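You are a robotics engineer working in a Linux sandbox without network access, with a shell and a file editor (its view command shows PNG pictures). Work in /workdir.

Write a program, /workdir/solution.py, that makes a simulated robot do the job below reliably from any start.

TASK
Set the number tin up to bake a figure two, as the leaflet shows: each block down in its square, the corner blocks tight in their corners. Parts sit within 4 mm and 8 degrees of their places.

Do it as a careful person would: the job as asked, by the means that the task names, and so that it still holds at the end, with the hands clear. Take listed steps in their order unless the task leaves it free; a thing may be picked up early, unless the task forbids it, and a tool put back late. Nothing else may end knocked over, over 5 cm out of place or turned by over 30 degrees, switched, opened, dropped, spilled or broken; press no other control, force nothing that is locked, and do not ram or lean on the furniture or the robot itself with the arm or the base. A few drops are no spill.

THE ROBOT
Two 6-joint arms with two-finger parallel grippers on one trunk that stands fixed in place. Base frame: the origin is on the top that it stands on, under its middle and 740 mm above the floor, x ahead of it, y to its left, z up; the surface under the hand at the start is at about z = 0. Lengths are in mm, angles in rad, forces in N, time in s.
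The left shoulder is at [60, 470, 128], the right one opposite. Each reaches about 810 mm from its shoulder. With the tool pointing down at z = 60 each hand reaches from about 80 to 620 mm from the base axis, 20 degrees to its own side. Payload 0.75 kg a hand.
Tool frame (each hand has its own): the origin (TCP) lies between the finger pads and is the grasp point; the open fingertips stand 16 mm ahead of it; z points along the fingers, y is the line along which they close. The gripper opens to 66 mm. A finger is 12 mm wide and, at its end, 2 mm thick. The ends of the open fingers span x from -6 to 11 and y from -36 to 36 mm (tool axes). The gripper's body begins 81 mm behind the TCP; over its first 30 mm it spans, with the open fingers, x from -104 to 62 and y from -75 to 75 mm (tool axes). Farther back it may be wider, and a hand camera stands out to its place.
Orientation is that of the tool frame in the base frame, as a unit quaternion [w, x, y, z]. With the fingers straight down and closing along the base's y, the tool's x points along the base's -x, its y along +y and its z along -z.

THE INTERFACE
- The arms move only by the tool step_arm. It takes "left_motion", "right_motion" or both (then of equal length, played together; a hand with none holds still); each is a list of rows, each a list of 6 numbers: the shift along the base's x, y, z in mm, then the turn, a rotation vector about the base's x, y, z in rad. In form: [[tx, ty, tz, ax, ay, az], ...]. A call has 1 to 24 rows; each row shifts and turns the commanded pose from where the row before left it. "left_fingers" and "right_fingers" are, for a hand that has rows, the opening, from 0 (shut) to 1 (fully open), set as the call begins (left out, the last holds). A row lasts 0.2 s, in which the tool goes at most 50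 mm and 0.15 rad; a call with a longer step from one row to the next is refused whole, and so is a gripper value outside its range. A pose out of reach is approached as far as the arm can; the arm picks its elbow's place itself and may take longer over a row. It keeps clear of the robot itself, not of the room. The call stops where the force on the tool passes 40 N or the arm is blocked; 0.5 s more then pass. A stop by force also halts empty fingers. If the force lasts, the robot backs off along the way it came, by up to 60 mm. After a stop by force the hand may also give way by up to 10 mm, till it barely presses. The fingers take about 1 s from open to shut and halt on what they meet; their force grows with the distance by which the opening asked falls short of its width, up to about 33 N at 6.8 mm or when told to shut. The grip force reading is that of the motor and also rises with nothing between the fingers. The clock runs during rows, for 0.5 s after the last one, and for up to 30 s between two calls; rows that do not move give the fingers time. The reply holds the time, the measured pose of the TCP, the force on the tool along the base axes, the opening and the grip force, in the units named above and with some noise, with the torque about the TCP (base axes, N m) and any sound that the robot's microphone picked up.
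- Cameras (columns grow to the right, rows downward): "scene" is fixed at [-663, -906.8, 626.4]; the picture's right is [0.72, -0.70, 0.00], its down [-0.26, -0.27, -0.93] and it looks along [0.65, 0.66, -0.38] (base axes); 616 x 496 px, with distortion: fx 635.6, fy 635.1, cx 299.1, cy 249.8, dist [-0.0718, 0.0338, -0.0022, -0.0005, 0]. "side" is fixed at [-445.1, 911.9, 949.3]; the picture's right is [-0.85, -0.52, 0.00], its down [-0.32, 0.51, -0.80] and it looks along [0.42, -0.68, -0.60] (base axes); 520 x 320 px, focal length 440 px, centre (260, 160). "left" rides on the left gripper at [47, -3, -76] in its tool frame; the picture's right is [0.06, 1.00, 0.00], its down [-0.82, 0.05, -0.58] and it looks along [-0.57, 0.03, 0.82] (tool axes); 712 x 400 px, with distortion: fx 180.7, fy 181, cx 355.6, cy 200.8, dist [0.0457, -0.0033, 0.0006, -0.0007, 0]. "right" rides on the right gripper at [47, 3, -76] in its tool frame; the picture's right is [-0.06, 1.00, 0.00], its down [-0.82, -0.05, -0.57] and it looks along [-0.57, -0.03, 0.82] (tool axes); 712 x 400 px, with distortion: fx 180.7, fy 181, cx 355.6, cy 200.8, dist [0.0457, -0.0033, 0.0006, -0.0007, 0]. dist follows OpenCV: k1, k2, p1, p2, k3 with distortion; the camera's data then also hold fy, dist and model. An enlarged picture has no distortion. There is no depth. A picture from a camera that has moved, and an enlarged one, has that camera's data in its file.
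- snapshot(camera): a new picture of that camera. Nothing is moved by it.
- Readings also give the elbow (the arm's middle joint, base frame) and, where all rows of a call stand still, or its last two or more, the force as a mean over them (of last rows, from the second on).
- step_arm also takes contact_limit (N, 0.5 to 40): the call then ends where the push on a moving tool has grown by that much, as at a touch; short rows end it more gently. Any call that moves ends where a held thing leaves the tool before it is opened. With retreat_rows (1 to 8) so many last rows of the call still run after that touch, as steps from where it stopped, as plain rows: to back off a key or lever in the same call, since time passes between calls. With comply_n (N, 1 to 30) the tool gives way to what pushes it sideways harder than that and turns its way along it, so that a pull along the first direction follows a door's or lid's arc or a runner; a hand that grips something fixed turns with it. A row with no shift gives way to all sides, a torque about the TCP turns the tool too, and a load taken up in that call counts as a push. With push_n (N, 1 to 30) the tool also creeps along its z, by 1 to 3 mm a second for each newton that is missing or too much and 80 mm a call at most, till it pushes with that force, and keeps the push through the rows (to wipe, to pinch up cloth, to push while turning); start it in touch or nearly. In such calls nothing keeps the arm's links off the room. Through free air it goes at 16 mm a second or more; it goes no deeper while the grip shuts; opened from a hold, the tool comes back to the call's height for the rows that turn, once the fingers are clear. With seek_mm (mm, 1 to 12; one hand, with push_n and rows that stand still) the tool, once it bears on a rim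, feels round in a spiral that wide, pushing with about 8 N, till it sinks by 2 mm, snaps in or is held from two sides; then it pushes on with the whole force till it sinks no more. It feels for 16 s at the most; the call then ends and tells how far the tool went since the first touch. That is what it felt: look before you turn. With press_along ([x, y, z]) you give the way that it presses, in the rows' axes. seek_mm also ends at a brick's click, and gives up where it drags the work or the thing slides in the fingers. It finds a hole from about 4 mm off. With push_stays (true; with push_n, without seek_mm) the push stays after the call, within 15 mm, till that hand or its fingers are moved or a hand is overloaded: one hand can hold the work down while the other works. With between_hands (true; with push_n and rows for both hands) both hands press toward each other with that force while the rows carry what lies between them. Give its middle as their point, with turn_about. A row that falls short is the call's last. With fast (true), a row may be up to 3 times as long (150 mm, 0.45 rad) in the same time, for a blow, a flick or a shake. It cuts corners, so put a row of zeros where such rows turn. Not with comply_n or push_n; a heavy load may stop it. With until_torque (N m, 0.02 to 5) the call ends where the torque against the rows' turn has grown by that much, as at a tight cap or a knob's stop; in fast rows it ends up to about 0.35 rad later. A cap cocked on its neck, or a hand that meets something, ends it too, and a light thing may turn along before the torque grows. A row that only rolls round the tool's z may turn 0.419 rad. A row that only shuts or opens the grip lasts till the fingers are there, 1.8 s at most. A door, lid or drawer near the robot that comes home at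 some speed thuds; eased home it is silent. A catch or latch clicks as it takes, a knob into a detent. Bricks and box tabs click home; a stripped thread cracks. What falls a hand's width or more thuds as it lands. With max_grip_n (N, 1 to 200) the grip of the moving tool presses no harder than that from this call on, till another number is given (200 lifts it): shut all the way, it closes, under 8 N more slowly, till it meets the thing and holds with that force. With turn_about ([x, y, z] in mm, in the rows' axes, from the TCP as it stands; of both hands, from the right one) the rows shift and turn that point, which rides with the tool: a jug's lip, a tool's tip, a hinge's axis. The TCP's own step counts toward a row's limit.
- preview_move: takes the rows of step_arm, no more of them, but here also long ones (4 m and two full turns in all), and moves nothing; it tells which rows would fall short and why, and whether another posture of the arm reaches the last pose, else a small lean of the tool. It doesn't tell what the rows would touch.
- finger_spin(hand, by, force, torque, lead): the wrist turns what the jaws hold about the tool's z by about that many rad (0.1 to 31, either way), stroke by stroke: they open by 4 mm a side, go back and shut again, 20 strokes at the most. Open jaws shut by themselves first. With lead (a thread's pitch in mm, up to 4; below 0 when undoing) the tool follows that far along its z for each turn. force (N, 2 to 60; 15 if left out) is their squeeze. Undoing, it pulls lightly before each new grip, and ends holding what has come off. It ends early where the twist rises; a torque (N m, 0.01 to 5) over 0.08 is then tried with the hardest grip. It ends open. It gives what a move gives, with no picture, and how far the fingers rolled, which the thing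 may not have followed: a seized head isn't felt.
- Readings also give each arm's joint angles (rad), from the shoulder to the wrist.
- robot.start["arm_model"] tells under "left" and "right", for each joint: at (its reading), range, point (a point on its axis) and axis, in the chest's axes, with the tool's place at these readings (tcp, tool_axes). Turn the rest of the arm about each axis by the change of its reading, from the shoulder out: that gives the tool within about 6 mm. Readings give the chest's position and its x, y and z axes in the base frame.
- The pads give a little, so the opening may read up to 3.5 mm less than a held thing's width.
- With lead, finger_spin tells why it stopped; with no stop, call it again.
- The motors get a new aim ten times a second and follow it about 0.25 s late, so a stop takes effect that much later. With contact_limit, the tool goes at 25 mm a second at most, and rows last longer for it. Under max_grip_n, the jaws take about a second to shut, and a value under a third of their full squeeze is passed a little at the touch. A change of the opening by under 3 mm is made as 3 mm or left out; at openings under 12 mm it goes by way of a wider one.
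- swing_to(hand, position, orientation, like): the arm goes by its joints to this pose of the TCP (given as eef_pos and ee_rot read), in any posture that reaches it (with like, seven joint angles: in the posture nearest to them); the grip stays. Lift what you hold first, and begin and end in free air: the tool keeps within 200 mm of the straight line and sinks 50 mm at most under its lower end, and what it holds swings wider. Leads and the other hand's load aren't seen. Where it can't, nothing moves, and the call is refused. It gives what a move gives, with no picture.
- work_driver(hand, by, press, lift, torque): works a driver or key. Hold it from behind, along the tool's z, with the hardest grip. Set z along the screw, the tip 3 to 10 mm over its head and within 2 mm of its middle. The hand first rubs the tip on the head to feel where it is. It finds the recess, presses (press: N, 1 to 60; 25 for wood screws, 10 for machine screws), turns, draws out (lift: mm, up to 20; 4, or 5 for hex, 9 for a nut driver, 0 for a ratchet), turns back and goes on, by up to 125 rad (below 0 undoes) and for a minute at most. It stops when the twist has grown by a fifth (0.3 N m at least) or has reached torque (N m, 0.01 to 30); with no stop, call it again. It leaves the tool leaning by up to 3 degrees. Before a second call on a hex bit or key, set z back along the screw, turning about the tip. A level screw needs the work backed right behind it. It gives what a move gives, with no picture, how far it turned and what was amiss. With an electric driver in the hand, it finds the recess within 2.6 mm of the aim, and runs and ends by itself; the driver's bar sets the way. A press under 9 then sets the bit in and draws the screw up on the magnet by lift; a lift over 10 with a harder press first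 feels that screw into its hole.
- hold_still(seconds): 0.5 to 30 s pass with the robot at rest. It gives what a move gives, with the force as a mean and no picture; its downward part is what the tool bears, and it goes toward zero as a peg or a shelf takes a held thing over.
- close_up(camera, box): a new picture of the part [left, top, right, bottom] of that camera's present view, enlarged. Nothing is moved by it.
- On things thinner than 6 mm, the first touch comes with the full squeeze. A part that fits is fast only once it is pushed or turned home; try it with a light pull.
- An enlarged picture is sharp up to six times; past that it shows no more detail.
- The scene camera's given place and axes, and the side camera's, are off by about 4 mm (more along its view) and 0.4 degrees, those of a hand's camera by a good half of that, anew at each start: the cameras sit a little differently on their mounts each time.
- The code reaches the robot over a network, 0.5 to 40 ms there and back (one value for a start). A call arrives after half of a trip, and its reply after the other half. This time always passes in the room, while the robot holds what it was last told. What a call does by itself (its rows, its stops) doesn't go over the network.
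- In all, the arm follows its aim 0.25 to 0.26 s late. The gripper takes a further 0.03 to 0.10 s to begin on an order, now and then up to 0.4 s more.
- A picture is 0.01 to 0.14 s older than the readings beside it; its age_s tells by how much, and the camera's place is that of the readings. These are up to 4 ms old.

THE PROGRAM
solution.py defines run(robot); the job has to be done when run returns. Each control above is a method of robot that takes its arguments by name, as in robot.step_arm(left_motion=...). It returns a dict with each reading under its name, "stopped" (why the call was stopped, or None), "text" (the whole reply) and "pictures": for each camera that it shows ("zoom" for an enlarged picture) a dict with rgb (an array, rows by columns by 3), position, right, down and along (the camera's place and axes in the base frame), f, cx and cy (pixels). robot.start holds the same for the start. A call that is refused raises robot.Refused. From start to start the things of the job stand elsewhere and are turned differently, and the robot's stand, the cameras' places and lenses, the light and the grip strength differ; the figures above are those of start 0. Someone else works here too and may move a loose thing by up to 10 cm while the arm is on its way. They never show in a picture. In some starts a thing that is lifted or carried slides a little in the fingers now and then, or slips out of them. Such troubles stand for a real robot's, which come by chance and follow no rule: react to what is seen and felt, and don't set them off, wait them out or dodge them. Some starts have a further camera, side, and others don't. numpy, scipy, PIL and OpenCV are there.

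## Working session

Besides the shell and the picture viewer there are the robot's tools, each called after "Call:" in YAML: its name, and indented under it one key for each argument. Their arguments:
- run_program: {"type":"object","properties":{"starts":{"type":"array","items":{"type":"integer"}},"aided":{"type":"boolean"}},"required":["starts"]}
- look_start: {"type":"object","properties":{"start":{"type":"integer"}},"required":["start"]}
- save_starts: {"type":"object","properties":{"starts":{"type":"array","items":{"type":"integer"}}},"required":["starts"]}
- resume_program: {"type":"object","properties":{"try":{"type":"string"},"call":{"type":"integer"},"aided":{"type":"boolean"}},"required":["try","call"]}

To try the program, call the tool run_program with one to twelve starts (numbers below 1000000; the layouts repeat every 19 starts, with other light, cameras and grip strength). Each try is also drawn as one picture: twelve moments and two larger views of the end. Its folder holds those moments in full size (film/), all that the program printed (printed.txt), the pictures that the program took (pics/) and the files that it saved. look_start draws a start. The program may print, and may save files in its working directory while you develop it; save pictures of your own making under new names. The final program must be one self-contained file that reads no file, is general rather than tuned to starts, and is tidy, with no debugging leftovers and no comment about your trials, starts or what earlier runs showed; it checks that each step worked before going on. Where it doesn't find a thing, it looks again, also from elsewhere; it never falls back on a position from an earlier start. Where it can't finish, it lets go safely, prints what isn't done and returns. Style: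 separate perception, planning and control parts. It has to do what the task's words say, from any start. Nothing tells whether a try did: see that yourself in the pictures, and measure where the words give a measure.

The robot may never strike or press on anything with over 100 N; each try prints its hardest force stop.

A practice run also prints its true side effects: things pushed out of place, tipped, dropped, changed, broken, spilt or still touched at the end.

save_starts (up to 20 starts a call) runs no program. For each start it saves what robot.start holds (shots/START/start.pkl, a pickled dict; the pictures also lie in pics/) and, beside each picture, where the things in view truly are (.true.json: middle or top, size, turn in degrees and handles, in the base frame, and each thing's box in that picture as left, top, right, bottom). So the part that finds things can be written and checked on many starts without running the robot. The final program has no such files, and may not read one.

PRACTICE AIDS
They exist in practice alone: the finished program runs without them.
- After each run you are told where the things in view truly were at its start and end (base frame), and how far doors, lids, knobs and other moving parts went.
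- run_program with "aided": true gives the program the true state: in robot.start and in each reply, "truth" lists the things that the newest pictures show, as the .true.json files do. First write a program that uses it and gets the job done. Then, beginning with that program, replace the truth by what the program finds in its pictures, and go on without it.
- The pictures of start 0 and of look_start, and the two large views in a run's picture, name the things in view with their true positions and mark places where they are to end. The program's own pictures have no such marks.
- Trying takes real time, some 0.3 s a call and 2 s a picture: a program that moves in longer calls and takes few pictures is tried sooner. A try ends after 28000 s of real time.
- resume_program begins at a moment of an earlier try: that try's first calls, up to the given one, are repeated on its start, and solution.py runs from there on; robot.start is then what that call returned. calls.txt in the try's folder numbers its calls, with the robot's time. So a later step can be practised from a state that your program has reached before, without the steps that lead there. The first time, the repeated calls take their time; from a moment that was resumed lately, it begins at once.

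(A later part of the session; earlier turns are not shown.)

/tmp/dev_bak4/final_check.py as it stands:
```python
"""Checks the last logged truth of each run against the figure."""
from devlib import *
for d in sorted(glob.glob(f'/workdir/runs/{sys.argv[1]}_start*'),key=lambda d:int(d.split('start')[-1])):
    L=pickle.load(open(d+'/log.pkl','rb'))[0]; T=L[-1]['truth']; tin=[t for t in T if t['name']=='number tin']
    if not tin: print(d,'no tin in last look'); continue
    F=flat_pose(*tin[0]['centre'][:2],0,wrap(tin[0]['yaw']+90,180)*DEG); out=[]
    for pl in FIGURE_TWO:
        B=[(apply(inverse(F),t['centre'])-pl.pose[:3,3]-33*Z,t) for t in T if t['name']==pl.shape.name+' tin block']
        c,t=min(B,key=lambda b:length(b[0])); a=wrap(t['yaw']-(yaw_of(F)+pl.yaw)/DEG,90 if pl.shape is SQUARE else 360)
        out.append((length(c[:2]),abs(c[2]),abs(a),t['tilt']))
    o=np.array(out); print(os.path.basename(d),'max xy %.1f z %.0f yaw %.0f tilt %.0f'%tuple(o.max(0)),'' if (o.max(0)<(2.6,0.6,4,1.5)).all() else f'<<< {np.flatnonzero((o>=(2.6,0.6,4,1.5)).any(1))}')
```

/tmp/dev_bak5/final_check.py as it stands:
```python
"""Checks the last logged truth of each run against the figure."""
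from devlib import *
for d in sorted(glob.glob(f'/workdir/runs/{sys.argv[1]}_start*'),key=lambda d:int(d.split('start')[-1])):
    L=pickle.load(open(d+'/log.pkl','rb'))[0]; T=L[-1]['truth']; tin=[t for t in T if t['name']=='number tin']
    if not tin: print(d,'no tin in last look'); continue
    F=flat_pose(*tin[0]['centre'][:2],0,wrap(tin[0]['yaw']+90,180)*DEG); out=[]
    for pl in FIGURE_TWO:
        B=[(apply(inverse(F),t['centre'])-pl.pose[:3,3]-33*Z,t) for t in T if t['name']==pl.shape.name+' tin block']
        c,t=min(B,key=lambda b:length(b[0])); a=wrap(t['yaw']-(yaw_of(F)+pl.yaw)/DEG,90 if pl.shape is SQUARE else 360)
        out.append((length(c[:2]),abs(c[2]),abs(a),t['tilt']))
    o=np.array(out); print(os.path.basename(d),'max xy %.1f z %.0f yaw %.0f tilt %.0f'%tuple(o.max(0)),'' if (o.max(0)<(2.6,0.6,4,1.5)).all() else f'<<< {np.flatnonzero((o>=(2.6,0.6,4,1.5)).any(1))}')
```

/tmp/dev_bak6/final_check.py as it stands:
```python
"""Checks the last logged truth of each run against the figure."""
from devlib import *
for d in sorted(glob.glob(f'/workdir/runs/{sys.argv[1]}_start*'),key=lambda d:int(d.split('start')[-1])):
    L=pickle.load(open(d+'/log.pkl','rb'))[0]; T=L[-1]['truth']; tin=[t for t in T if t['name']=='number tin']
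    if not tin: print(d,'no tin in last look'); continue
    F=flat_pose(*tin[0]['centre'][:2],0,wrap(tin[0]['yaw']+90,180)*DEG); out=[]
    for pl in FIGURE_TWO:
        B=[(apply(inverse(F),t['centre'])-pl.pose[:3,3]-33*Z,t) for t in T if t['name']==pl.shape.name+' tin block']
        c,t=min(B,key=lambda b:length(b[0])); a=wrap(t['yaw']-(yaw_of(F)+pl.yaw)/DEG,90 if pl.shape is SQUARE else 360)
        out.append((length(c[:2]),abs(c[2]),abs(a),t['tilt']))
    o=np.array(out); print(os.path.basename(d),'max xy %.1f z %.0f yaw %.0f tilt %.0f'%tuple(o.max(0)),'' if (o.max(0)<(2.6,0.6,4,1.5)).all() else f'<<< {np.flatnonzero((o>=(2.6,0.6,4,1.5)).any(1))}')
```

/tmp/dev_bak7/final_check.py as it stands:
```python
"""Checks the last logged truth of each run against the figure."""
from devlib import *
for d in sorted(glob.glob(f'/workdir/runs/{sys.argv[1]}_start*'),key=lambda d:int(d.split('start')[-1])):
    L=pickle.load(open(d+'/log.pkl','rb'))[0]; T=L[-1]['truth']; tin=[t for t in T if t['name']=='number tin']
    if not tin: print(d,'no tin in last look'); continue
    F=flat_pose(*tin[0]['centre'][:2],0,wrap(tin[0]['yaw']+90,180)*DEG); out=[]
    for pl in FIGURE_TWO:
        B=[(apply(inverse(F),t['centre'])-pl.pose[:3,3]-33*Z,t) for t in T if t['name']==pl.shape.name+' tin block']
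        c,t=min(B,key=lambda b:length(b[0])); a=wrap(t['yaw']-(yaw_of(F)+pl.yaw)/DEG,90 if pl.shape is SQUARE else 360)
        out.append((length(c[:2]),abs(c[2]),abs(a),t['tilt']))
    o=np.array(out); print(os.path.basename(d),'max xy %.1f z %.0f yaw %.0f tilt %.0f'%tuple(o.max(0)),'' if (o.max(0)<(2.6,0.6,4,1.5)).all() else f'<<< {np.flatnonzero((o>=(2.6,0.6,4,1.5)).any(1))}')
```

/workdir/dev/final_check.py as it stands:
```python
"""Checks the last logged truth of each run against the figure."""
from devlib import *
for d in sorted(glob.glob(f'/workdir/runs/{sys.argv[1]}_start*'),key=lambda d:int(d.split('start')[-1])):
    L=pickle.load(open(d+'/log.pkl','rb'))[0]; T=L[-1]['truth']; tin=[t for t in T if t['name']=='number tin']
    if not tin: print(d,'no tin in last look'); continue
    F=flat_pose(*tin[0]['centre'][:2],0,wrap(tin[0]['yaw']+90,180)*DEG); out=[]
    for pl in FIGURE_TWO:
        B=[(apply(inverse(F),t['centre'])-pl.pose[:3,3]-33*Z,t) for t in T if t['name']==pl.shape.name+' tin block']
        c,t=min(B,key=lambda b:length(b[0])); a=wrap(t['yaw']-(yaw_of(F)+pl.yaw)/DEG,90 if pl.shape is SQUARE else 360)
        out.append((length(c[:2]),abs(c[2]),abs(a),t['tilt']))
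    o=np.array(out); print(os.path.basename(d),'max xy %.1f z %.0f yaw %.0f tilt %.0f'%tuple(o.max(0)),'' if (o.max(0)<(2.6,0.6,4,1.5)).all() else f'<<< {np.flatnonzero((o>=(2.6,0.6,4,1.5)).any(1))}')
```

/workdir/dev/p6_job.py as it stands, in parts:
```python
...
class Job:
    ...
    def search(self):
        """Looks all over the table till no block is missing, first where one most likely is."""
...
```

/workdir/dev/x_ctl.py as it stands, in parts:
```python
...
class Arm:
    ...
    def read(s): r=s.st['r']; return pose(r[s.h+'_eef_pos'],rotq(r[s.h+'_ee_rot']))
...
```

Call:
run_program:
  starts: [5002,5008,5010,5012,5013,5014,5015,5016,5017,5018,5019,5023]
  aided: true

```text
start 5002: the program ran to its end; ended at 918 s after 493 calls; force stops 0; side effects: none; picture: runs/026_start5002/film.png
truly, at the start (base frame, mm): number tin middle [273.0, 38.0, 25.0], turned 88.0 degrees; square tin block middle [269.0, 345.0, 41.0], turned 44.0 degrees; square tin block middle [177.0, 184.0, 41.0], turned 61.0 degrees; square tin block middle [396.0, 277.0, 38.0], turned -85.0 degrees; square tin block middle [387.0, 185.0, 39.0], turned -158.0 degrees; corner tin block middle [282.0, -96.0, 41.0], turned -21.0 degrees; corner tin block middle [153.0, -329.0, 0.0], turned 119.0 degrees; corner tin block middle [423.0, -152.0, 27.0], turned 159.0 degrees; corner tin block middle [351.0, -215.0, 41.0], turned 20.0 degrees; corner block board middle [279.0, -199.0, 4.0], turned -88.0 degrees; number tin leaflet middle [539.0, 16.0, 133.0], turned -86.0 degrees; square block board middle [279.0, 252.0, 4.0], turned -92.0 degrees
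truly, at the end (base frame, mm): number tin middle [273.0, 37.0, 25.0], turned 88.0 degrees; square tin block middle [327.0, 88.0, 37.0], turned 89.0 degrees; square tin block middle [219.0, -13.0, 37.0], turned -2.0 degrees; square tin block middle [325.0, 36.0, 37.0], turned -92.0 degrees; square tin block middle [221.0, 39.0, 37.0], turned 87.0 degrees; corner tin block middle [379.0, 85.0, 37.0], turned 177.0 degrees; corner tin block middle [270.0, -15.0, 37.0], turned -1.0 degrees; corner tin block middle [275.0, 90.0, 37.0], turned 178.0 degrees; corner tin block middle [376.0, -20.0, 37.0], turned 88.0 degrees; square block board middle [279.0, 252.0, 4.0], turned -92.0 degrees; corner block board middle [279.0, -199.0, 4.0], turned -88.0 degrees
Trying again: TEST: let fall on purpose.
Trying again: the square is no longer where it was.
Trying again: the square is no longer where it was.
Trying again: the corner has moved.
Trying again: TEST: let fall on purpose.
Trying again: TEST: let fall on purpose.
Trying again: TEST: let fall on purpose.
calls 493 looks 168 real s 1575

start 5008: the program ran to its end; ended at 647 s after 376 calls; force stops 0; side effects: none; picture: runs/026_start5008/film.png
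truly, at the start (base frame, mm): number tin middle [251.0, 77.0, 25.0], turned -90.0 degrees; square tin block middle [232.0, 353.0, 41.0], turned -86.0 degrees; square tin block middle [193.0, 257.0, 41.0], turned 31.0 degrees; square tin block middle [389.0, 401.0, 40.0], turned 37.0 degrees; square tin block middle [315.0, 230.0, 41.0], turned -23.0 degrees; corner tin block middle [248.0, -131.0, 41.0], turned 27.0 degrees; corner tin block middle [164.0, -284.0, 37.0], turned 63.0 degrees; corner tin block middle [353.0, -71.0, 41.0], turned -135.0 degrees; corner tin block middle [395.0, -235.0, 37.0], turned 6.0 degrees; number tin leaflet middle [533.0, 88.0, 133.0], turned -94.0 degrees; square block board middle [280.0, 305.0, 4.0], turned -90.0 degrees; corner block board middle [275.0, -175.0, 4.0], turned -90.0 degrees
truly, at the end (base frame, mm): number tin middle [251.0, 77.0, 25.0], turned -90.0 degrees; square tin block middle [302.0, 130.0, 37.0], turned 0.0 degrees; square tin block middle [198.0, 26.0, 37.0], turned -90.0 degrees; square tin block middle [199.0, 77.0, 37.0], turned 90.0 degrees; square tin block middle [303.0, 77.0, 37.0], turned 90.0 degrees; corner tin block middle [251.0, 129.0, 37.0], turned 179.0 degrees; corner tin block middle [251.0, 25.0, 37.0], turned 1.0 degrees; corner tin block middle [355.0, 129.0, 37.0], turned 180.0 degrees; corner tin block middle [356.0, 27.0, 37.0], turned 90.0 degrees; square block board middle [280.0, 305.0, 4.0], turned -90.0 degrees; corner block board middle [275.0, -175.0, 4.0], turned -90.0 degrees
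Trying again: TEST: let fall on purpose.
Trying again: TEST: let fall on purpose.
Trying again: TEST: let fall on purpose.
Trying again: TEST: let fall on purpose.
Trying again: the corner is no longer where it was.
calls 376 looks 137 real s 1208

start 5010: the program ran to its end; ended at 1153 s after 726 calls; force stops 0; side effects: none; picture: runs/026_start5010/film.png
truly, at the start (base frame, mm): number tin middle [325.0, 17.0, 25.0], turned -87.0 degrees; square tin block middle [253.0, 354.0, 41.0], turned -47.0 degrees; square tin block middle [270.0, 270.0, 41.0], turned 151.0 degrees; square tin block middle [389.0, 326.0, 41.0], turned 134.0 degrees; square tin block middle [423.0, 173.0, 41.0], turned 172.0 degrees; corner tin block middle [312.0, -204.0, 41.0], turned 164.0 degrees; corner tin block middle [270.0, -299.0, 41.0], turned 118.0 degrees; corner tin block middle [410.0, -108.0, 36.0], turned 86.0 degrees; corner tin block middle [423.0, -275.0, 41.0], turned 39.0 degrees; square block board middle [337.0, 258.0, 4.0], turned -91.0 degrees; corner block board middle [355.0, -227.0, 4.0], turned -95.0 degrees; number tin leaflet middle [587.0, 16.0, 133.0], turned -90.0 degrees
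truly, at the end (base frame, mm): number tin middle [325.0, 20.0, 25.0], turned -88.0 degrees; square tin block middle [377.0, 22.0, 37.0], turned -178.0 degrees; square tin block middle [274.0, -33.0, 37.0], turned 92.0 degrees; square tin block middle [273.0, 19.0, 37.0], turned 1.0 degrees; square tin block middle [374.0, 74.0, 37.0], turned -88.0 degrees; corner tin block middle [431.0, -30.0, 37.0], turned 92.0 degrees; corner tin block middle [326.0, -31.0, 37.0], turned 3.0 degrees; corner tin block middle [323.0, 73.0, 37.0], turned -178.0 degrees; corner tin block middle [426.0, 75.0, 37.0], turned -178.0 degrees; square block board middle [337.0, 257.0, 4.0], turned -91.0 degrees; corner block board middle [355.0, -227.0, 4.0], turned -95.0 degrees
Trying again: TEST: let fall on purpose.
Trying again: the hand does not get to the corner.
Trying again: the corner is no longer where it was.
Trying again: TEST: let fall on purpose.
Trying again: TEST: let fall on purpose.
Trying again: the corner is no longer where it was.
Trying again: TEST: let fall on purpose.
calls 726 looks 237 real s 1967

start 5012: the program ran to its end; ended at 922 s after 487 calls; force stops 0; side effects: none; picture: runs/026_start5012/film.png
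truly, at the start (base frame, mm): number tin middle [271.0, -6.0, 25.0], turned 91.0 degrees; square tin block middle [251.0, 339.0, 41.0], turned -76.0 degrees; square tin block middle [271.0, 173.0, 41.0], turned 23.0 degrees; square tin block middle [336.0, 340.0, 41.0], turned -9.0 degrees; square tin block middle [378.0, 223.0, 41.0], turned -66.0 degrees; corner tin block middle [251.0, -209.0, 41.0], turned 13.0 degrees; corner tin block middle [159.0, -326.0, 33.0], turned 35.0 degrees; corner tin block middle [323.0, -158.0, 41.0], turned 96.0 degrees; corner tin block middle [377.0, -290.0, 41.0], turned -23.0 degrees; corner block board middle [276.0, -207.0, 4.0], turned -89.0 degrees; number tin leaflet middle [548.0, -21.0, 133.0], turned -91.0 degrees; square block board middle [280.0, 255.0, 4.0], turned -90.0 degrees
truly, at the end (base frame, mm): number tin middle [271.0, -6.0, 25.0], turned 91.0 degrees; square tin block middle [219.0, -60.0, 37.0], turned -179.0 degrees; square tin block middle [219.0, -7.0, 37.0], turned -179.0 degrees; square tin block middle [323.0, -5.0, 37.0], turned -179.0 degrees; square tin block middle [322.0, 48.0, 37.0], turned -89.0 degrees; corner tin block middle [374.0, 48.0, 37.0], turned -180.0 degrees; corner tin block middle [272.0, -58.0, 37.0], turned 0.0 degrees; corner tin block middle [375.0, -56.0, 37.0], turned 90.0 degrees; corner tin block middle [271.0, 47.0, 37.0], turned -179.0 degrees; square block board middle [280.0, 255.0, 4.0], turned -90.0 degrees; corner block board middle [276.0, -207.0, 4.0], turned -89.0 degrees
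Trying again: TEST: let fall on purpose.
Trying again: TEST: let fall on purpose.
Trying again: the corner is no longer where it was.
Trying again: TEST: let fall on purpose.
Trying again: TEST: let fall on purpose.
calls 487 looks 170 real s 1629

start 5013: the program ran to its end; ended at 1250 s after 668 calls; force stops 0; side effects: none; picture: runs/026_start5013/film.png
truly, at the start (base frame, mm): number tin middle [317.0, 18.0, 25.0], turned -92.0 degrees; square tin block middle [280.0, 259.0, 41.0], turned -156.0 degrees; square tin block middle [260.0, 171.0, 40.0], turned 151.0 degrees; square tin block middle [400.0, 330.0, 41.0], turned 97.0 degrees; square tin block middle [392.0, 213.0, 41.0], turned -168.0 degrees; corner tin block middle [243.0, -137.0, 41.0], turned -139.0 degrees; corner tin block middle [198.0, -346.0, 33.0], turned -148.0 degrees; corner tin block middle [341.0, -146.0, 41.0], turned 99.0 degrees; corner tin block middle [383.0, -278.0, 41.0], turned 8.0 degrees; corner block board middle [297.0, -197.0, 4.0], turned -86.0 degrees; number tin leaflet middle [582.0, 92.0, 133.0], turned -88.0 degrees; square block board middle [328.0, 292.0, 4.0], turned -68.0 degrees
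truly, at the end (base frame, mm): number tin middle [317.0, 19.0, 25.0], turned -92.0 degrees; square tin block middle [371.0, 70.0, 37.0], turned 178.0 degrees; square tin block middle [266.0, 21.0, 37.0], turned -1.0 degrees; square tin block middle [370.0, 18.0, 37.0], turned -92.0 degrees; square tin block middle [263.0, -31.0, 37.0], turned 178.0 degrees; corner tin block middle [314.0, -33.0, 37.0], turned -2.0 degrees; corner tin block middle [420.0, -37.0, 37.0], turned 88.0 degrees; corner tin block middle [320.0, 72.0, 37.0], turned 178.0 degrees; corner tin block middle [422.0, 68.0, 37.0], turned 178.0 degrees; square block board middle [328.0, 292.0, 4.0], turned -68.0 degrees; corner block board middle [297.0, -197.0, 4.0], turned -86.0 degrees
Trying again: the square is no longer where it was.
Trying again: TEST: let fall on purpose.
Trying again: TEST: let fall on purpose.
Trying again: the corner has moved.
Trying again: TEST: let fall on purpose.
Trying again: the corner has moved.
Trying again: the corner is no longer where it was.
Trying again: TEST: let fall on purpose.
Trying again: no corner block is to be found.
Trying again: no corner block is to be found.
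calls 668 looks 225 real s 1953

start 5014: the program ran to its end; ended at 689 s after 416 calls; force stops 0; side effects: none; picture: runs/026_start5014/film.png
truly, at the start (base frame, mm): number tin middle [316.0, -25.0, 25.0], turned -84.0 degrees; square tin block middle [233.0, 317.0, 39.0], turned -175.0 degrees; square tin block middle [236.0, 148.0, 41.0], turned 178.0 degrees; square tin block middle [388.0, 320.0, 38.0], turned 123.0 degrees; square tin block middle [349.0, 204.0, 41.0], turned -115.0 degrees; corner tin block middle [253.0, -182.0, 37.0], turned -139.0 degrees; corner tin block middle [287.0, -384.0, 41.0], turned -100.0 degrees; corner tin block middle [335.0, -316.0, 41.0], turned -69.0 degrees; corner tin block middle [446.0, -351.0, 41.0], turned -58.0 degrees; corner block board middle [338.0, -273.0, 4.0], turned -73.0 degrees; square block board middle [330.0, 205.0, 4.0], turned -90.0 degrees; number tin leaflet middle [584.0, -53.0, 133.0], turned -92.0 degrees
truly, at the end (base frame, mm): number tin middle [316.0, -24.0, 25.0], turned -83.0 degrees; square tin block middle [361.0, 34.0, 37.0], turned 7.0 degrees; square tin block middle [270.0, -82.0, 37.0], turned -173.0 degrees; square tin block middle [368.0, -18.0, 37.0], turned -83.0 degrees; square tin block middle [264.0, -30.0, 37.0], turned -85.0 degrees; corner tin block middle [413.0, 39.0, 37.0], turned -175.0 degrees; corner tin block middle [310.0, 27.0, 37.0], turned -173.0 degrees; corner tin block middle [321.0, -77.0, 37.0], turned 7.0 degrees; corner tin block middle [425.0, -63.0, 37.0], turned 96.0 degrees; corner block board middle [338.0, -273.0, 4.0], turned -73.0 degrees; square block board middle [330.0, 205.0, 4.0], turned -90.0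 degrees
Trying again: TEST: let fall on purpose.
Trying again: TEST: let fall on purpose.
Trying again: TEST: let fall on purpose.
Trying again: a move was stopped: stopped in row 8 (left hand): the held thing left the tool; the commanded pose is now the measured one.
Trying again: TEST: let fall on purpose.
calls 416 looks 147 real s 1183

start 5015: the program ran to its end; ended at 669 s after 435 calls; force stops 0; side effects: none; picture: runs/026_start5015/film.png
truly, at the start (base frame, mm): number tin middle [325.0, -46.0, 25.0], turned -86.0 degrees; square tin block middle [290.0, 320.0, 38.0], turned -108.0 degrees; square tin block middle [269.0, 97.0, 40.0], turned -55.0 degrees; square tin block middle [379.0, 211.0, 41.0], turned 115.0 degrees; square tin block middle [376.0, 134.0, 41.0], turned -93.0 degrees; corner tin block middle [260.0, -230.0, 41.0], turned 99.0 degrees; corner tin block middle [219.0, -381.0, 33.0], turned -11.0 degrees; corner tin block middle [385.0, -226.0, 41.0], turned 106.0 degrees; corner tin block middle [442.0, -330.0, 41.0], turned -64.0 degrees; square block board middle [330.0, 205.0, 4.0], turned -90.0 degrees; corner block board middle [347.0, -282.0, 4.0], turned -79.0 degrees; number tin leaflet middle [594.0, -72.0, 133.0], turned -89.0 degrees
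truly, at the end (base frame, mm): number tin middle [325.0, -46.0, 25.0], turned -85.0 degrees; square tin block middle [274.0, -50.0, 37.0], turned 94.0 degrees; square tin block middle [372.0, 11.0, 37.0], turned 5.0 degrees; square tin block middle [377.0, -41.0, 37.0], turned 4.0 degrees; square tin block middle [278.0, -102.0, 37.0], turned -175.0 degrees; corner tin block middle [329.0, -97.0, 37.0], turned 5.0 degrees; corner tin block middle [322.0, 7.0, 37.0], turned -175.0 degrees; corner tin block middle [434.0, -90.0, 37.0], turned 95.0 degrees; corner tin block middle [424.0, 16.0, 37.0], turned -175.0 degrees; corner block board middle [347.0, -280.0, 4.0], turned -80.0 degrees; square block board middle [330.0, 205.0, 4.0], turned -90.0 degrees
Trying again: the square is no longer where it was.
Trying again: TEST: let fall on purpose.
Trying again: TEST: let fall on purpose.
Trying again: TEST: let fall on purpose.
Trying again: TEST: let fall on purpose.
calls 435 looks 156 real s 1214

start 5016: the program ran to its end; ended at 784 s after 451 calls; force stops 0; side effects: none; picture: runs/026_start5016/film.png
truly, at the start (base frame, mm): number tin middle [273.0, 36.0, 25.0], turned -88.0 degrees; square tin block middle [285.0, 339.0, 41.0], turned -168.0 degrees; square tin block middle [167.0, 225.0, 37.0], turned 2.0 degrees; square tin block middle [369.0, 359.0, 41.0], turned 12.0 degrees; square tin block middle [261.0, 237.0, 41.0], turned 22.0 degrees; corner tin block middle [296.0, -211.0, 41.0], turned 158.0 degrees; corner tin block middle [23.0, -262.0, 33.0], turned -135.0 degrees; corner tin block middle [360.0, -81.0, 4.0], turned 12.0 degrees; corner tin block middle [400.0, -296.0, 41.0], turned -25.0 degrees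; square block board middle [282.0, 263.0, 4.0], turned -88.0 degrees; number tin leaflet middle [550.0, 4.0, 133.0], turned -90.0 degrees; corner block board middle [336.0, -215.0, 4.0], turned -91.0 degrees
truly, at the end (base frame, mm): number tin middle [273.0, 36.0, 25.0], turned -88.0 degrees; square tin block middle [325.0, 37.0, 37.0], turned 1.0 degrees; square tin block middle [221.0, 34.0, 37.0], turned -88.0 degrees; square tin block middle [223.0, -18.0, 37.0], turned 1.0 degrees; square tin block middle [324.0, 90.0, 37.0], turned -178.0 degrees; corner tin block middle [377.0, 92.0, 37.0], turned -178.0 degrees; corner tin block middle [273.0, 89.0, 37.0], turned -178.0 degrees; corner tin block middle [275.0, -17.0, 37.0], turned 2.0 degrees; corner tin block middle [379.0, -14.0, 37.0], turned 92.0 degrees; square block board middle [282.0, 263.0, 4.0], turned -88.0 degrees; corner block board middle [336.0, -215.0, 4.0], turned -91.0 degrees
Trying again: TEST: let fall on purpose.
Trying again: TEST: let fall on purpose.
Trying again: TEST: let fall on purpose.
Trying again: the corner is no longer where it was.
Trying again: TEST: let fall on purpose.
Trying again: the corner is no longer where it was.
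calls 451 looks 160 real s 1450

start 5017: the program ran to its end; ended at 831 s after 484 calls; force stops 0; side effects: none; picture: runs/026_start5017/film.png
truly, at the start (base frame, mm): number tin middle [281.0, 73.0, 25.0], turned 84.0 degrees; square tin block middle [217.0, 396.0, 39.0], turned 40.0 degrees; square tin block middle [282.0, 257.0, 41.0], turned -97.0 degrees; square tin block middle [321.0, 362.0, 41.0], turned 103.0 degrees; square tin block middle [355.0, 281.0, 41.0], turned 6.0 degrees; corner tin block middle [224.0, -106.0, 38.0], turned -146.0 degrees; corner tin block middle [133.0, -275.0, 33.0], turned 163.0 degrees; corner tin block middle [430.0, -145.0, 41.0], turned 82.0 degrees; corner tin block middle [429.0, -296.0, 25.0], turned -19.0 degrees; corner block board middle [350.0, -153.0, 4.0], turned -81.0 degrees; square block board middle [330.0, 305.0, 4.0], turned -90.0 degrees; number tin leaflet middle [599.0, 128.0, 133.0], turned -92.0 degrees
truly, at the end (base frame, mm): number tin middle [281.0, 73.0, 25.0], turned 84.0 degrees; square tin block middle [229.0, 79.0, 37.0], turned -6.0 degrees; square tin block middle [224.0, 27.0, 37.0], turned 174.0 degrees; square tin block middle [334.0, 67.0, 37.0], turned 174.0 degrees; square tin block middle [339.0, 120.0, 37.0], turned 174.0 degrees; corner tin block middle [391.0, 115.0, 37.0], turned 174.0 degrees; corner tin block middle [287.0, 125.0, 37.0], turned 174.0 degrees; corner tin block middle [380.0, 9.0, 37.0], turned 84.0 degrees; corner tin block middle [275.0, 21.0, 37.0], turned -6.0 degrees; square block board middle [330.0, 305.0, 4.0], turned -90.0 degrees; corner block board middle [350.0, -153.0, 4.0], turned -81.0 degrees
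Trying again: TEST: let fall on purpose.
Trying again: the square is no longer where it was.
Trying again: TEST: let fall on purpose.
Trying again: TEST: let fall on purpose.
Trying again: TEST: let fall on purpose.
calls 484 looks 174 real s 1519

start 5018: the program ran to its end; ended at 684 s after 438 calls; force stops 0; side effects: none; picture: runs/026_start5018/film.png
truly, at the start (base frame, mm): number tin middle [257.0, 63.0, 25.0], turned -93.0 degrees; square tin block middle [229.0, 398.0, 41.0], turned -126.0 degrees; square tin block middle [196.0, 241.0, 41.0], turned -69.0 degrees; square tin block middle [339.0, 414.0, 41.0], turned 115.0 degrees; square tin block middle [313.0, 225.0, 41.0], turned 71.0 degrees; corner tin block middle [287.0, -116.0, 41.0], turned 51.0 degrees; corner tin block middle [212.0, -243.0, 41.0], turned 172.0 degrees; corner tin block middle [412.0, -105.0, 0.0], turned -72.0 degrees; corner tin block middle [351.0, -267.0, 41.0], turned -111.0 degrees; corner block board middle [274.0, -169.0, 4.0], turned -85.0 degrees; square block board middle [282.0, 321.0, 4.0], turned -88.0 degrees; number tin leaflet middle [557.0, 86.0, 133.0], turned -90.0 degrees
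truly, at the end (base frame, mm): number tin middle [257.0, 62.0, 25.0], turned -93.0 degrees; square tin block middle [206.0, 64.0, 37.0], turned 177.0 degrees; square tin block middle [202.0, 12.0, 37.0], turned 178.0 degrees; square tin block middle [309.0, 61.0, 37.0], turned 87.0 degrees; square tin block middle [311.0, 113.0, 37.0], turned -92.0 degrees; corner tin block middle [362.0, 109.0, 37.0], turned 177.0 degrees; corner tin block middle [359.0, 5.0, 37.0], turned 87.0 degrees; corner tin block middle [255.0, 10.0, 37.0], turned -2.0 degrees; corner tin block middle [260.0, 115.0, 37.0], turned 177.0 degrees; square block board middle [282.0, 321.0, 4.0], turned -88.0 degrees; corner block board middle [274.0, -169.0, 4.0], turned -85.0 degrees
Trying again: the hand does not get to the square.
Trying again: TEST: let fall on purpose.
Trying again: the lower middle square does not sit right.
Trying again: TEST: let fall on purpose.
Trying again: TEST: let fall on purpose.
Trying again: TEST: let fall on purpose.
calls 438 looks 158 real s 1235

start 5019: the program ran to its end; ended at 1040 s after 580 calls; force stops 0; side effects: none; picture: runs/026_start5019/film.png
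truly, at the start (base frame, mm): number tin middle [325.0, 75.0, 25.0], turned -90.0 degrees; square tin block middle [235.0, 390.0, 41.0], turned 7.0 degrees; square tin block middle [280.0, 207.0, 41.0], turned -180.0 degrees; square tin block middle [333.0, 327.0, 41.0], turned 91.0 degrees; square tin block middle [438.0, 326.0, 40.0], turned 52.0 degrees; corner tin block middle [282.0, -107.0, 41.0], turned -90.0 degrees; corner tin block middle [238.0, -295.0, 33.0], turned -48.0 degrees; corner tin block middle [378.0, -107.0, 41.0], turned 95.0 degrees; corner tin block middle [378.0, -203.0, 41.0], turned -175.0 degrees; corner block board middle [330.0, -155.0, 4.0], turned -90.0 degrees; square block board middle [330.0, 305.0, 4.0], turned -90.0 degrees; number tin leaflet middle [598.0, 71.0, 133.0], turned -92.0 degrees
truly, at the end (base frame, mm): number tin middle [327.0, 86.0, 25.0], turned -87.0 degrees; square tin block middle [278.0, 30.0, 37.0], turned 3.0 degrees; square tin block middle [378.0, 89.0, 37.0], turned -177.0 degrees; square tin block middle [375.0, 142.0, 37.0], turned 93.0 degrees; square tin block middle [276.0, 82.0, 37.0], turned 93.0 degrees; corner tin block middle [324.0, 138.0, 37.0], turned -177.0 degrees; corner tin block middle [428.0, 143.0, 37.0], turned -177.0 degrees; corner tin block middle [329.0, 33.0, 37.0], turned 3.0 degrees; corner tin block middle [435.0, 40.0, 37.0], turned 93.0 degrees; square block board middle [330.0, 305.0, 4.0], turned -90.0 degrees; corner block board middle [330.0, -155.0, 4.0], turned -90.0 degrees
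Trying again: TEST: let fall on purpose.
Trying again: TEST: let fall on purpose.
Trying again: the hand does not get to the corner.
Trying again: TEST: let fall on purpose.
Trying again: TEST: let fall on purpose.
Trying again: a move was stopped: stopped in row 8 (left hand): the held thing left the tool; the commanded pose is now the measured one.
calls 580 looks 191 real s 1791

start 5023: the program ran to its end; ended at 956 s after 543 calls; force stops 0; side effects: none; picture: runs/026_start5023/film.png
truly, at the start (base frame, mm): number tin middle [325.0, 75.0, 25.0], turned -90.0 degrees; square tin block middle [316.0, 411.0, 41.0], turned -113.0 degrees; square tin block middle [256.0, 278.0, 41.0], turned -27.0 degrees; square tin block middle [399.0, 340.0, 41.0], turned -7.0 degrees; square tin block middle [367.0, 215.0, 39.0], turned -112.0 degrees; corner tin block middle [240.0, -56.0, 41.0], turned 96.0 degrees; corner tin block middle [300.0, -237.0, 41.0], turned -76.0 degrees; corner tin block middle [367.0, -63.0, 41.0], turned 24.0 degrees; corner tin block middle [420.0, -225.0, 41.0], turned -104.0 degrees; square block board middle [325.0, 327.0, 4.0], turned -92.0 degrees; corner block board middle [330.0, -155.0, 4.0], turned -90.0 degrees; number tin leaflet middle [575.0, 96.0, 133.0], turned -91.0 degrees
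truly, at the end (base frame, mm): number tin middle [325.0, 75.0, 25.0], turned -90.0 degrees; square tin block middle [378.0, 127.0, 37.0], turned -90.0 degrees; square tin block middle [378.0, 75.0, 37.0], turned -180.0 degrees; square tin block middle [274.0, 75.0, 37.0], turned 180.0 degrees; square tin block middle [273.0, 22.0, 37.0], turned -90.0 degrees; corner tin block middle [325.0, 23.0, 37.0], turned 1.0 degrees; corner tin block middle [429.0, 22.0, 37.0], turned 89.0 degrees; corner tin block middle [429.0, 127.0, 37.0], turned 179.0 degrees; corner tin block middle [326.0, 128.0, 37.0], turned 180.0 degrees; square block board middle [325.0, 327.0, 4.0], turned -92.0 degrees; corner block board middle [330.0, -155.0, 4.0], turned -90.0 degrees
Trying again: TEST: let fall on purpose.
Trying again: TEST: let fall on purpose.
Trying again: TEST: let fall on purpose.
Trying again: TEST: let fall on purpose.
Trying again: the corner is no longer where it was.
Trying again: the corner is no longer where it was.
calls 543 looks 180 real s 1668
```

```bash
cd /workdir/dev; python final_check.py 026; cat > t76.py <<'EOF'
import glob,re,sys
for d in sorted(glob.glob(f'/workdir/runs/{sys.argv[1]}/log.txt')):
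    ls=open(d).read().split('\n'); pic=0; plan=''; npic=0
    for i,l in enumerate(ls):
        if l.startswith('    [pic'): pic=int(l[9:-1]); npic+=1
        if ' cost ' in l: plan=l; npic=0
        if l.strip().startswith(('clearing','nudge')): print(d.split('start')[1][:-8],pic,l.strip()[:90])
        if l.startswith('Trying') and 'TEST' not in l and 'left the tool' not in l:
            m=re.search(r'(\w+) cost (\S+) width (\S+) tilt (\d+) from (\[.*\]) leaning (\d+)',plan)
            print(d.split('start')[1][:-8],pic,f'+{npic}',l[14:40],'|',m and ' '.join(m.groups()) or plan[:40],'|',ls[i-1].strip()[:62])
EOF
python t76.py '026_*'
```

```text
026_start5002 max xy 1.7 z 0 yaw 1 tilt 0 
026_start5008 max xy 2.2 z 0 yaw 1 tilt 0 
026_start5010 max xy 1.7 z 0 yaw 1 tilt 0 
026_start5012 max xy 1.4 z 0 yaw 1 tilt 0 
026_start5013 max xy 1.6 z 0 yaw 1 tilt 0 
026_start5014 max xy 1.9 z 0 yaw 2 tilt 0 
026_start5015 max xy 1.9 z 0 yaw 1 tilt 0 
026_start5016 max xy 2.1 z 0 yaw 1 tilt 0 
026_start5017 max xy 1.7 z 0 yaw 0 tilt 0 
026_start5018 max xy 1.9 z 0 yaw 1 tilt 0 
026_start5019 max xy 1.8 z 0 yaw 0 tilt 0 
026_start5023 max xy 1.4 z 0 yaw 1 tilt 0 
5002 133 +1 the square is no longer wh | right 13.1 15.0 45 [352. -21.  50.] 74 | unseen corner [ 265. -102.   34.] tilt 1 shown 0.69 again True
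5002 145 +1 the square is no longer wh | right 14.6 15.0 45 [357. -32.  50.] 74 | unseen corner [ 420. -149.   19.] tilt 88 shown 0.21 again Tru
5002 221 +1 the corner has moved. | left 9.6 15.0 20 [ 262. -102.   27.] 1 | found corner [ 158. -284.   40.] tilt 95
5008 314 +1 the corner is no longer wh | left 7.0 15.0 15 [163. 136.  49.] 59 | tin hits 61 support 0.62 moved [-5.3 -5.4 -3.1] [ 0.5  2.9 -1.
5010 171 +5 the hand does not get to t | right 32.9 15.0 75 [224.  70.  43.] 71 | grasp miss [1.7 8.4 7.2]
5010 267 +2 the corner is no longer wh | right 4.4 15.0 15 [ 325. -196.   35.] 1 | corner at [ 323. -202.   36.] worth -2.66 moved [ 2.8 -4.2  0.
5010 288 clearing square at [270.  19.  30.] by left cost 0.0 width 15.0 opening 38.0
5010 313 clearing corner at [219.  50.  22.] by left cost 2.2 width 15.0 opening 21.0
5010 433 +1 the corner is no longer wh | left 17.1 15.0 45 [223.  16.  62.] 90 | found corner [ 272. -124.   33.] tilt 132
5010 522 clearing square at [269.  21.  30.] by left cost 0.0 width 15.0 opening 38.0
5010 545 clearing square at [273. -33.  30.] by right cost 0.0 width 15.0 opening 38.0
5012 89 clearing square at [264. -12.  38.] by right cost 2.5 width 51.0 opening 58.0
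5012 348 +1 the corner is no longer wh | right 3.9 15.0 0 [ 364. -133.   34.] 1 | unseen corner [ 337. -173.   31.] tilt 2 shown 0.96 again True
5013 51 +1 the square is no longer wh | left 1.5 15.0 10 [268. 170.  35.] 14 | square at [268. 170.  35.] worth -2.83 moved [ 0.9 -0.6 -0.6] 
5013 340 +1 the corner has moved. | left 12.3 15.0 30 [ 262. -134.   32.] 1 | unseen corner [ 345. -105.   80.] tilt 109 shown 1.00 again Fa
5013 424 +1 the corner has moved. | left 20.4 15.0 60 [458. 133.  26.] 94 | unseen corner [458. 133.  26.] tilt 94 shown 0.90 again True
5013 430 +2 the corner is no longer wh | left 19.3 15.0 60 [461. 127.  26.] 93 | corner at [460. 127.  25.] worth 0.28 moved [0.2 0.7 4.9] [-2.
5013 519 +28 no corner block is to be f | left 20.4 15.0 60 [460. 134.  24.] 90 | seat middle left corner: [-0.3  0.  -0. ] [-0.   0.   0.4]
5013 575 +50 no corner block is to be f | left 20.4 15.0 60 [460. 134.  24.] 90 | seat middle left corner: [-0.4 -0.  -0. ] [-0.1  0.1  0.2]
5014 241 clearing corner at [322. -39.  48.] by left cost 2.7 width 35.49676041556468 opening 42.49
5015 93 +1 the square is no longer wh | left 2.5 15.0 20 [295. 303.  29.] 14 | unseen square [295. 303.  29.] tilt 14 shown 0.98 again False
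5015 373 clearing corner at [392. -91.  49.] by right cost 1.3 width 15.0 opening 21.0
5016 288 +1 the corner is no longer wh | left 5.1 15.0 15 [282. -19.  29.] 6 | unseen corner [365. -88.  16.] tilt 92 shown 0.71 again True
5016 356 +4 the corner is no longer wh | left 19.5 15.0 60 [276.  70.  66.] 81 | corner at [275.  96.  63.] worth 0.27 moved [-10.7  -1.4  11.5
5017 153 +1 the square is no longer wh | left 10.5 15.0 30 [314. 267.  33.] 90 | square at [314. 267.  33.] worth 0.72 moved [ 2.9 -0.7  7.4] [
5018 57 +5 the hand does not get to t | left 0.3 15.0 0 [341. 416.  33.] 1 | grasp miss [1.6 0.6 7.7]
5018 169 +11 the lower middle square do | left 1.8 15.0 15 [233. 393.  30.] 2 | seat lower middle square: [ 0.6 -0.5  0.9] [-1.8 -0.2  0.4]
5019 211 +5 the hand does not get to t | right 18.3 15.0 20 [424.  27.  41.] 69 | grasp miss [1.9 1.3 9.5]
5023 414 +1 the corner is no longer wh | right 21.2 15.0 30 [347.  21.  62.] 90 | corner at [258. -46.  24.] worth 0.88 moved [ 9.5 -2.7  6.4] [
5023 428 +1 the corner is no longer wh | right 23.4 15.0 30 [347.  15.  62.] 89 | found corner [240. -15.  16.] tilt 88
```

```bash
cd /workdir/dev; grep -n -B22 "hand does not get" ../runs/026_start5018/log.txt | cut -c1-130; cat t58.py; python t58.py 026_start5018 48 58
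```

```text
74-    [pic 43]
75-      tin hits 133 support 0.88 moved [ 0.   0.1 -0. ] [-0. -0.  0.]
76-        worths [0.87 0.9  0.9  0.93]
77-      seat upper left square: [-0.7  0.  -0.1] [-0.2 -0.2 -0. ]
78-    [pic 45]
79-      tin hits 228 support 0.97 moved [-0.4 -0.1  0.2] [ 0.2  0.  -0.1]
80-        worths [0.87 0.89 0.71 0.87 0.88]
81-      seat upper left square: [-0.7  0.1 -0.1] [-0.3 -0.2 -0.2]
82-upper middle square: left cost 0.3 width 15.0 tilt 0 from [341. 416.  33.] leaning 1 
83-    [pic 49]
84-      square at [341. 416.  33.] worth 0.88 moved [-0.3  0.3  1. ] [0.5 0.2 0.5]
85-    [pic 51]
86-      square at [341. 416.  34.] worth 0.83 moved [-0.5 -0.2 -0.7] [0.  0.  0.1]
87-    [pic 53]
88-      square at [340. 416.  33.] worth 0.76 moved [-0.6 -0.5  5.2] [-2.1  0.7 -0. ]
89-   grasp miss [1.6 0.3 5.8]
90-    [pic 55]
91-      square at [340. 417.  39.] worth 0.87 moved [ 0.4  0.8 -5.2] [ 2.3 -0.7  0.1]
92-   grasp miss [0.7 0.2 6.6]
93-    [pic 57]
94-      square at [340. 416.  33.] worth 0.72 moved [-0.5 -0.6  6. ] [-2.9  0.5 -0.1]
95-   grasp miss [1.6 0.6 7.7]
96:Trying again: the hand does not get to the square.
from devlib import *
run,a,b=sys.argv[1],int(sys.argv[2]),int(sys.argv[3])
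L,M=pickle.load(open(rundir(run)+'/log.pkl','rb'))
for n,k,r in M:
    if a<=n<=b:
        s='right' if 'right_motion' in k else 'left'; p=np.array(r[s+'_eef_pos'])
        t=min([x for x in r['truth'] if 'tin block' in x['name']],key=lambda x:length((x['centre']-p+30*Z)))
        print(n,s[0],len(k[s+'_motion']),k.get(s+'_fingers') and round(k[s+'_fingers']*66),p,rotq(r[s+'_ee_rot'])[:,2].round(2),np.array(r[s+'_contact_force']),r[s+'_gripper_width'],t['centre'],t['yaw'],t['tilt'])
48 l 7 None [339.2 408.6 147.9] [ 0.04 -0.03 -1.  ] [ 3.8 -1.1  1.7] 37.8 [339.0, 414.0, 41.0] 115.0 0
50 l 5 None [339.  411.5  97.4] [ 0.02 -0.01 -1.  ] [ 0.8 -0.1  2.8] 37.8 [339.0, 414.0, 41.0] 115.0 0
52 l 4 None [338.8 410.   75. ] [ 0.02 -0.01 -1.  ] [-0.1 -0.3  2.4] 37.8 [339.0, 414.0, 41.0] 115.0 0
54 l 3 None [339.  411.1  82.4] [ 0.02 -0.05 -1.  ] [ 0.2 -0.2 -4.6] 37.8 [339.0, 414.0, 41.0] 115.0 0
56 l 3 None [338.8 410.7  73.8] [ 0.02 -0.02 -1.  ] [1.6 1.1 2.4] 37.8 [339.0, 414.0, 41.0] 115.0 0
58 l 6 None [336.4 411.4 144.7] [ 0.03 -0.02 -1.  ] [ 1.3 -0.8 -3.1] 37.8 [339.0, 414.0, 41.0] 115.0 0
```

```bash
cd /workdir/dev; awk '/\[pic 424\]/,0' ../runs/026_start5013/log.txt | grep -v "worths\|seat \|tin hits\|tin near" | awk '/\[pic/{p=$2;next}{print p,$0}' | cut -c1-130 | head -50
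```

```text
424]       corner at [458. 133.  26.] worth 0.27 moved [ 0.9 -3.1  0. ] [-0.1 -7.4 -1.2]
424]       unseen corner [458. 133.  26.] tilt 94 shown 0.90 again True
424] Trying again: the corner has moved.
424] middle right corner: left cost 19.3 width 15.0 tilt 60 from [461. 127.  26.] leaning 93 
428]       corner at [461. 127.  26.] worth 0.88 moved [-0.6  0.1 -0.5] [-0.   0.   0.1]
430]       corner at [460. 127.  25.] worth 0.28 moved [0.2 0.7 4.9] [-2.1 -2.1  0.1]
430] Trying again: the corner is no longer where it was.
436]       found corner [462. 135.  22.] tilt 91
436] middle right corner: left cost 20.5 width 15.0 tilt 60 from [462. 135.  22.] leaning 91 
438]       corner at [462. 135.  22.] worth 0.86 moved [-1.9 -1.5  1.6] [0.3 0.4 0.4]
438] middle right corner: left cost 20.4 width 15.0 tilt 60 from [460. 134.  24.] leaning 90 
441]       corner at [460. 134.  24.] worth 0.86 moved [-2.  -3.6  0.4] [-2.2  1.3 -1.3]
443]       corner at [458. 131.  23.] worth 0.86 moved [ 1.  -0.1 -1.6] [0.6 0.2 0.5]
445]       corner at [459. 131.  22.] worth 0.82 moved [ 0.2  0.3 -0.9] [0.4 0.2 0.4]
445]    grasp miss [0.2 1.3 0.4]
445]    width 13.7
448]       held worth 0.80 moved [-1.  -0.7  1.7] [-0.2 -0.6 -0.3]
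448] Trying again: TEST: let fall on purpose.
519] Trying again: no corner block is to be found.
575] Trying again: no corner block is to be found.
577]       found corner [425.  33.  44.] tilt 77
577] middle right corner: right cost 26.9 width 45.4 tilt 90 from [425.  33.  44.] leaning 77 
579]       corner at [426.  33.  44.] worth 0.75 moved [ 0.   0.4 -0.2] [0.2 0.1 0.3]
579] middle right corner: right cost 26.9 width 45.4 tilt 90 from [426.  33.  44.] leaning 77 
584]       corner at [416.  30.  44.] worth 0.75 moved [-0.3 -0.2  0.5] [ 0.1 -0.1 -0.3]
586]       corner at [416.  30.  45.] worth 0.76 moved [ 0.1 -0.1 -0. ] [-0.2 -0.1  0. ]
588]       corner at [416.  30.  45.] worth 0.68 moved [-0.5  0.1  0.1] [0.3 1.  0.2]
588]    grasp miss [0.3 1.4 0.5]
588]    width 43.6
591]       held worth 0.84 moved [-0.8  1.9  4.3] [-0.6  4.1 -2. ]
591]    to (array([ 260., -252.,   29.]), 90)
593]       held worth 0.91 moved [ 0.1 -0.2 -0.1] [ 0.2  0.  -0.1]
593]       lag [-0.5 -0.3 -0.5]
593]       lag [-0.1 -0.3  1. ]
593]       lag [0.4 0.2 0.8]
593]       lag [-0.  -0.1  1.2]
593]       lag [ 0.1 -0.2  1.5]
593]       lag [-0.  -0.   1.9]
593]       lag [0.3 0.3 4.1]
605]       corner at [ 255. -225.   16.] worth 0.91 moved [-0.   0.1  4.7] [-0.1 -0.9  0. ]
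605] middle right corner: right cost 15.8 width 15.0 tilt 45 from [ 255. -225.   21.] leaning 91 
607]       corner at [ 255. -225.   21.] worth 0.94 moved [-1.8 -1.5  3.4] [-0.   0.  -0.1]
607] middle right corner: right cost 15.8 width 15.0 tilt 45 from [ 253. -226.   24.] leaning 91 
611]       corner at [ 253. -226.   24.] worth 0.37 moved [-2.9  5.8 -8.9] [12.4  8.8  4.9]
611]       unseen corner [ 253. -226.   24.] tilt 91 shown 1.00 again True
613]       corner at [ 250. -227.   14.] worth 0.87 moved [ 0.2  0.  -0.1] [ 0.2 -0.  -0.3]
615]       corner at [ 251. -227.   14.] worth 0.74 moved [ 0.6 -0.2  0.4] [-0.1 -0.   0. ]
615]    grasp miss [0.4 0.8 0.1]
615]    width 13.3
618]       held worth 0.73 moved [-0.3  2.  -0.1] [-0.2 -0.5  0.1]
```

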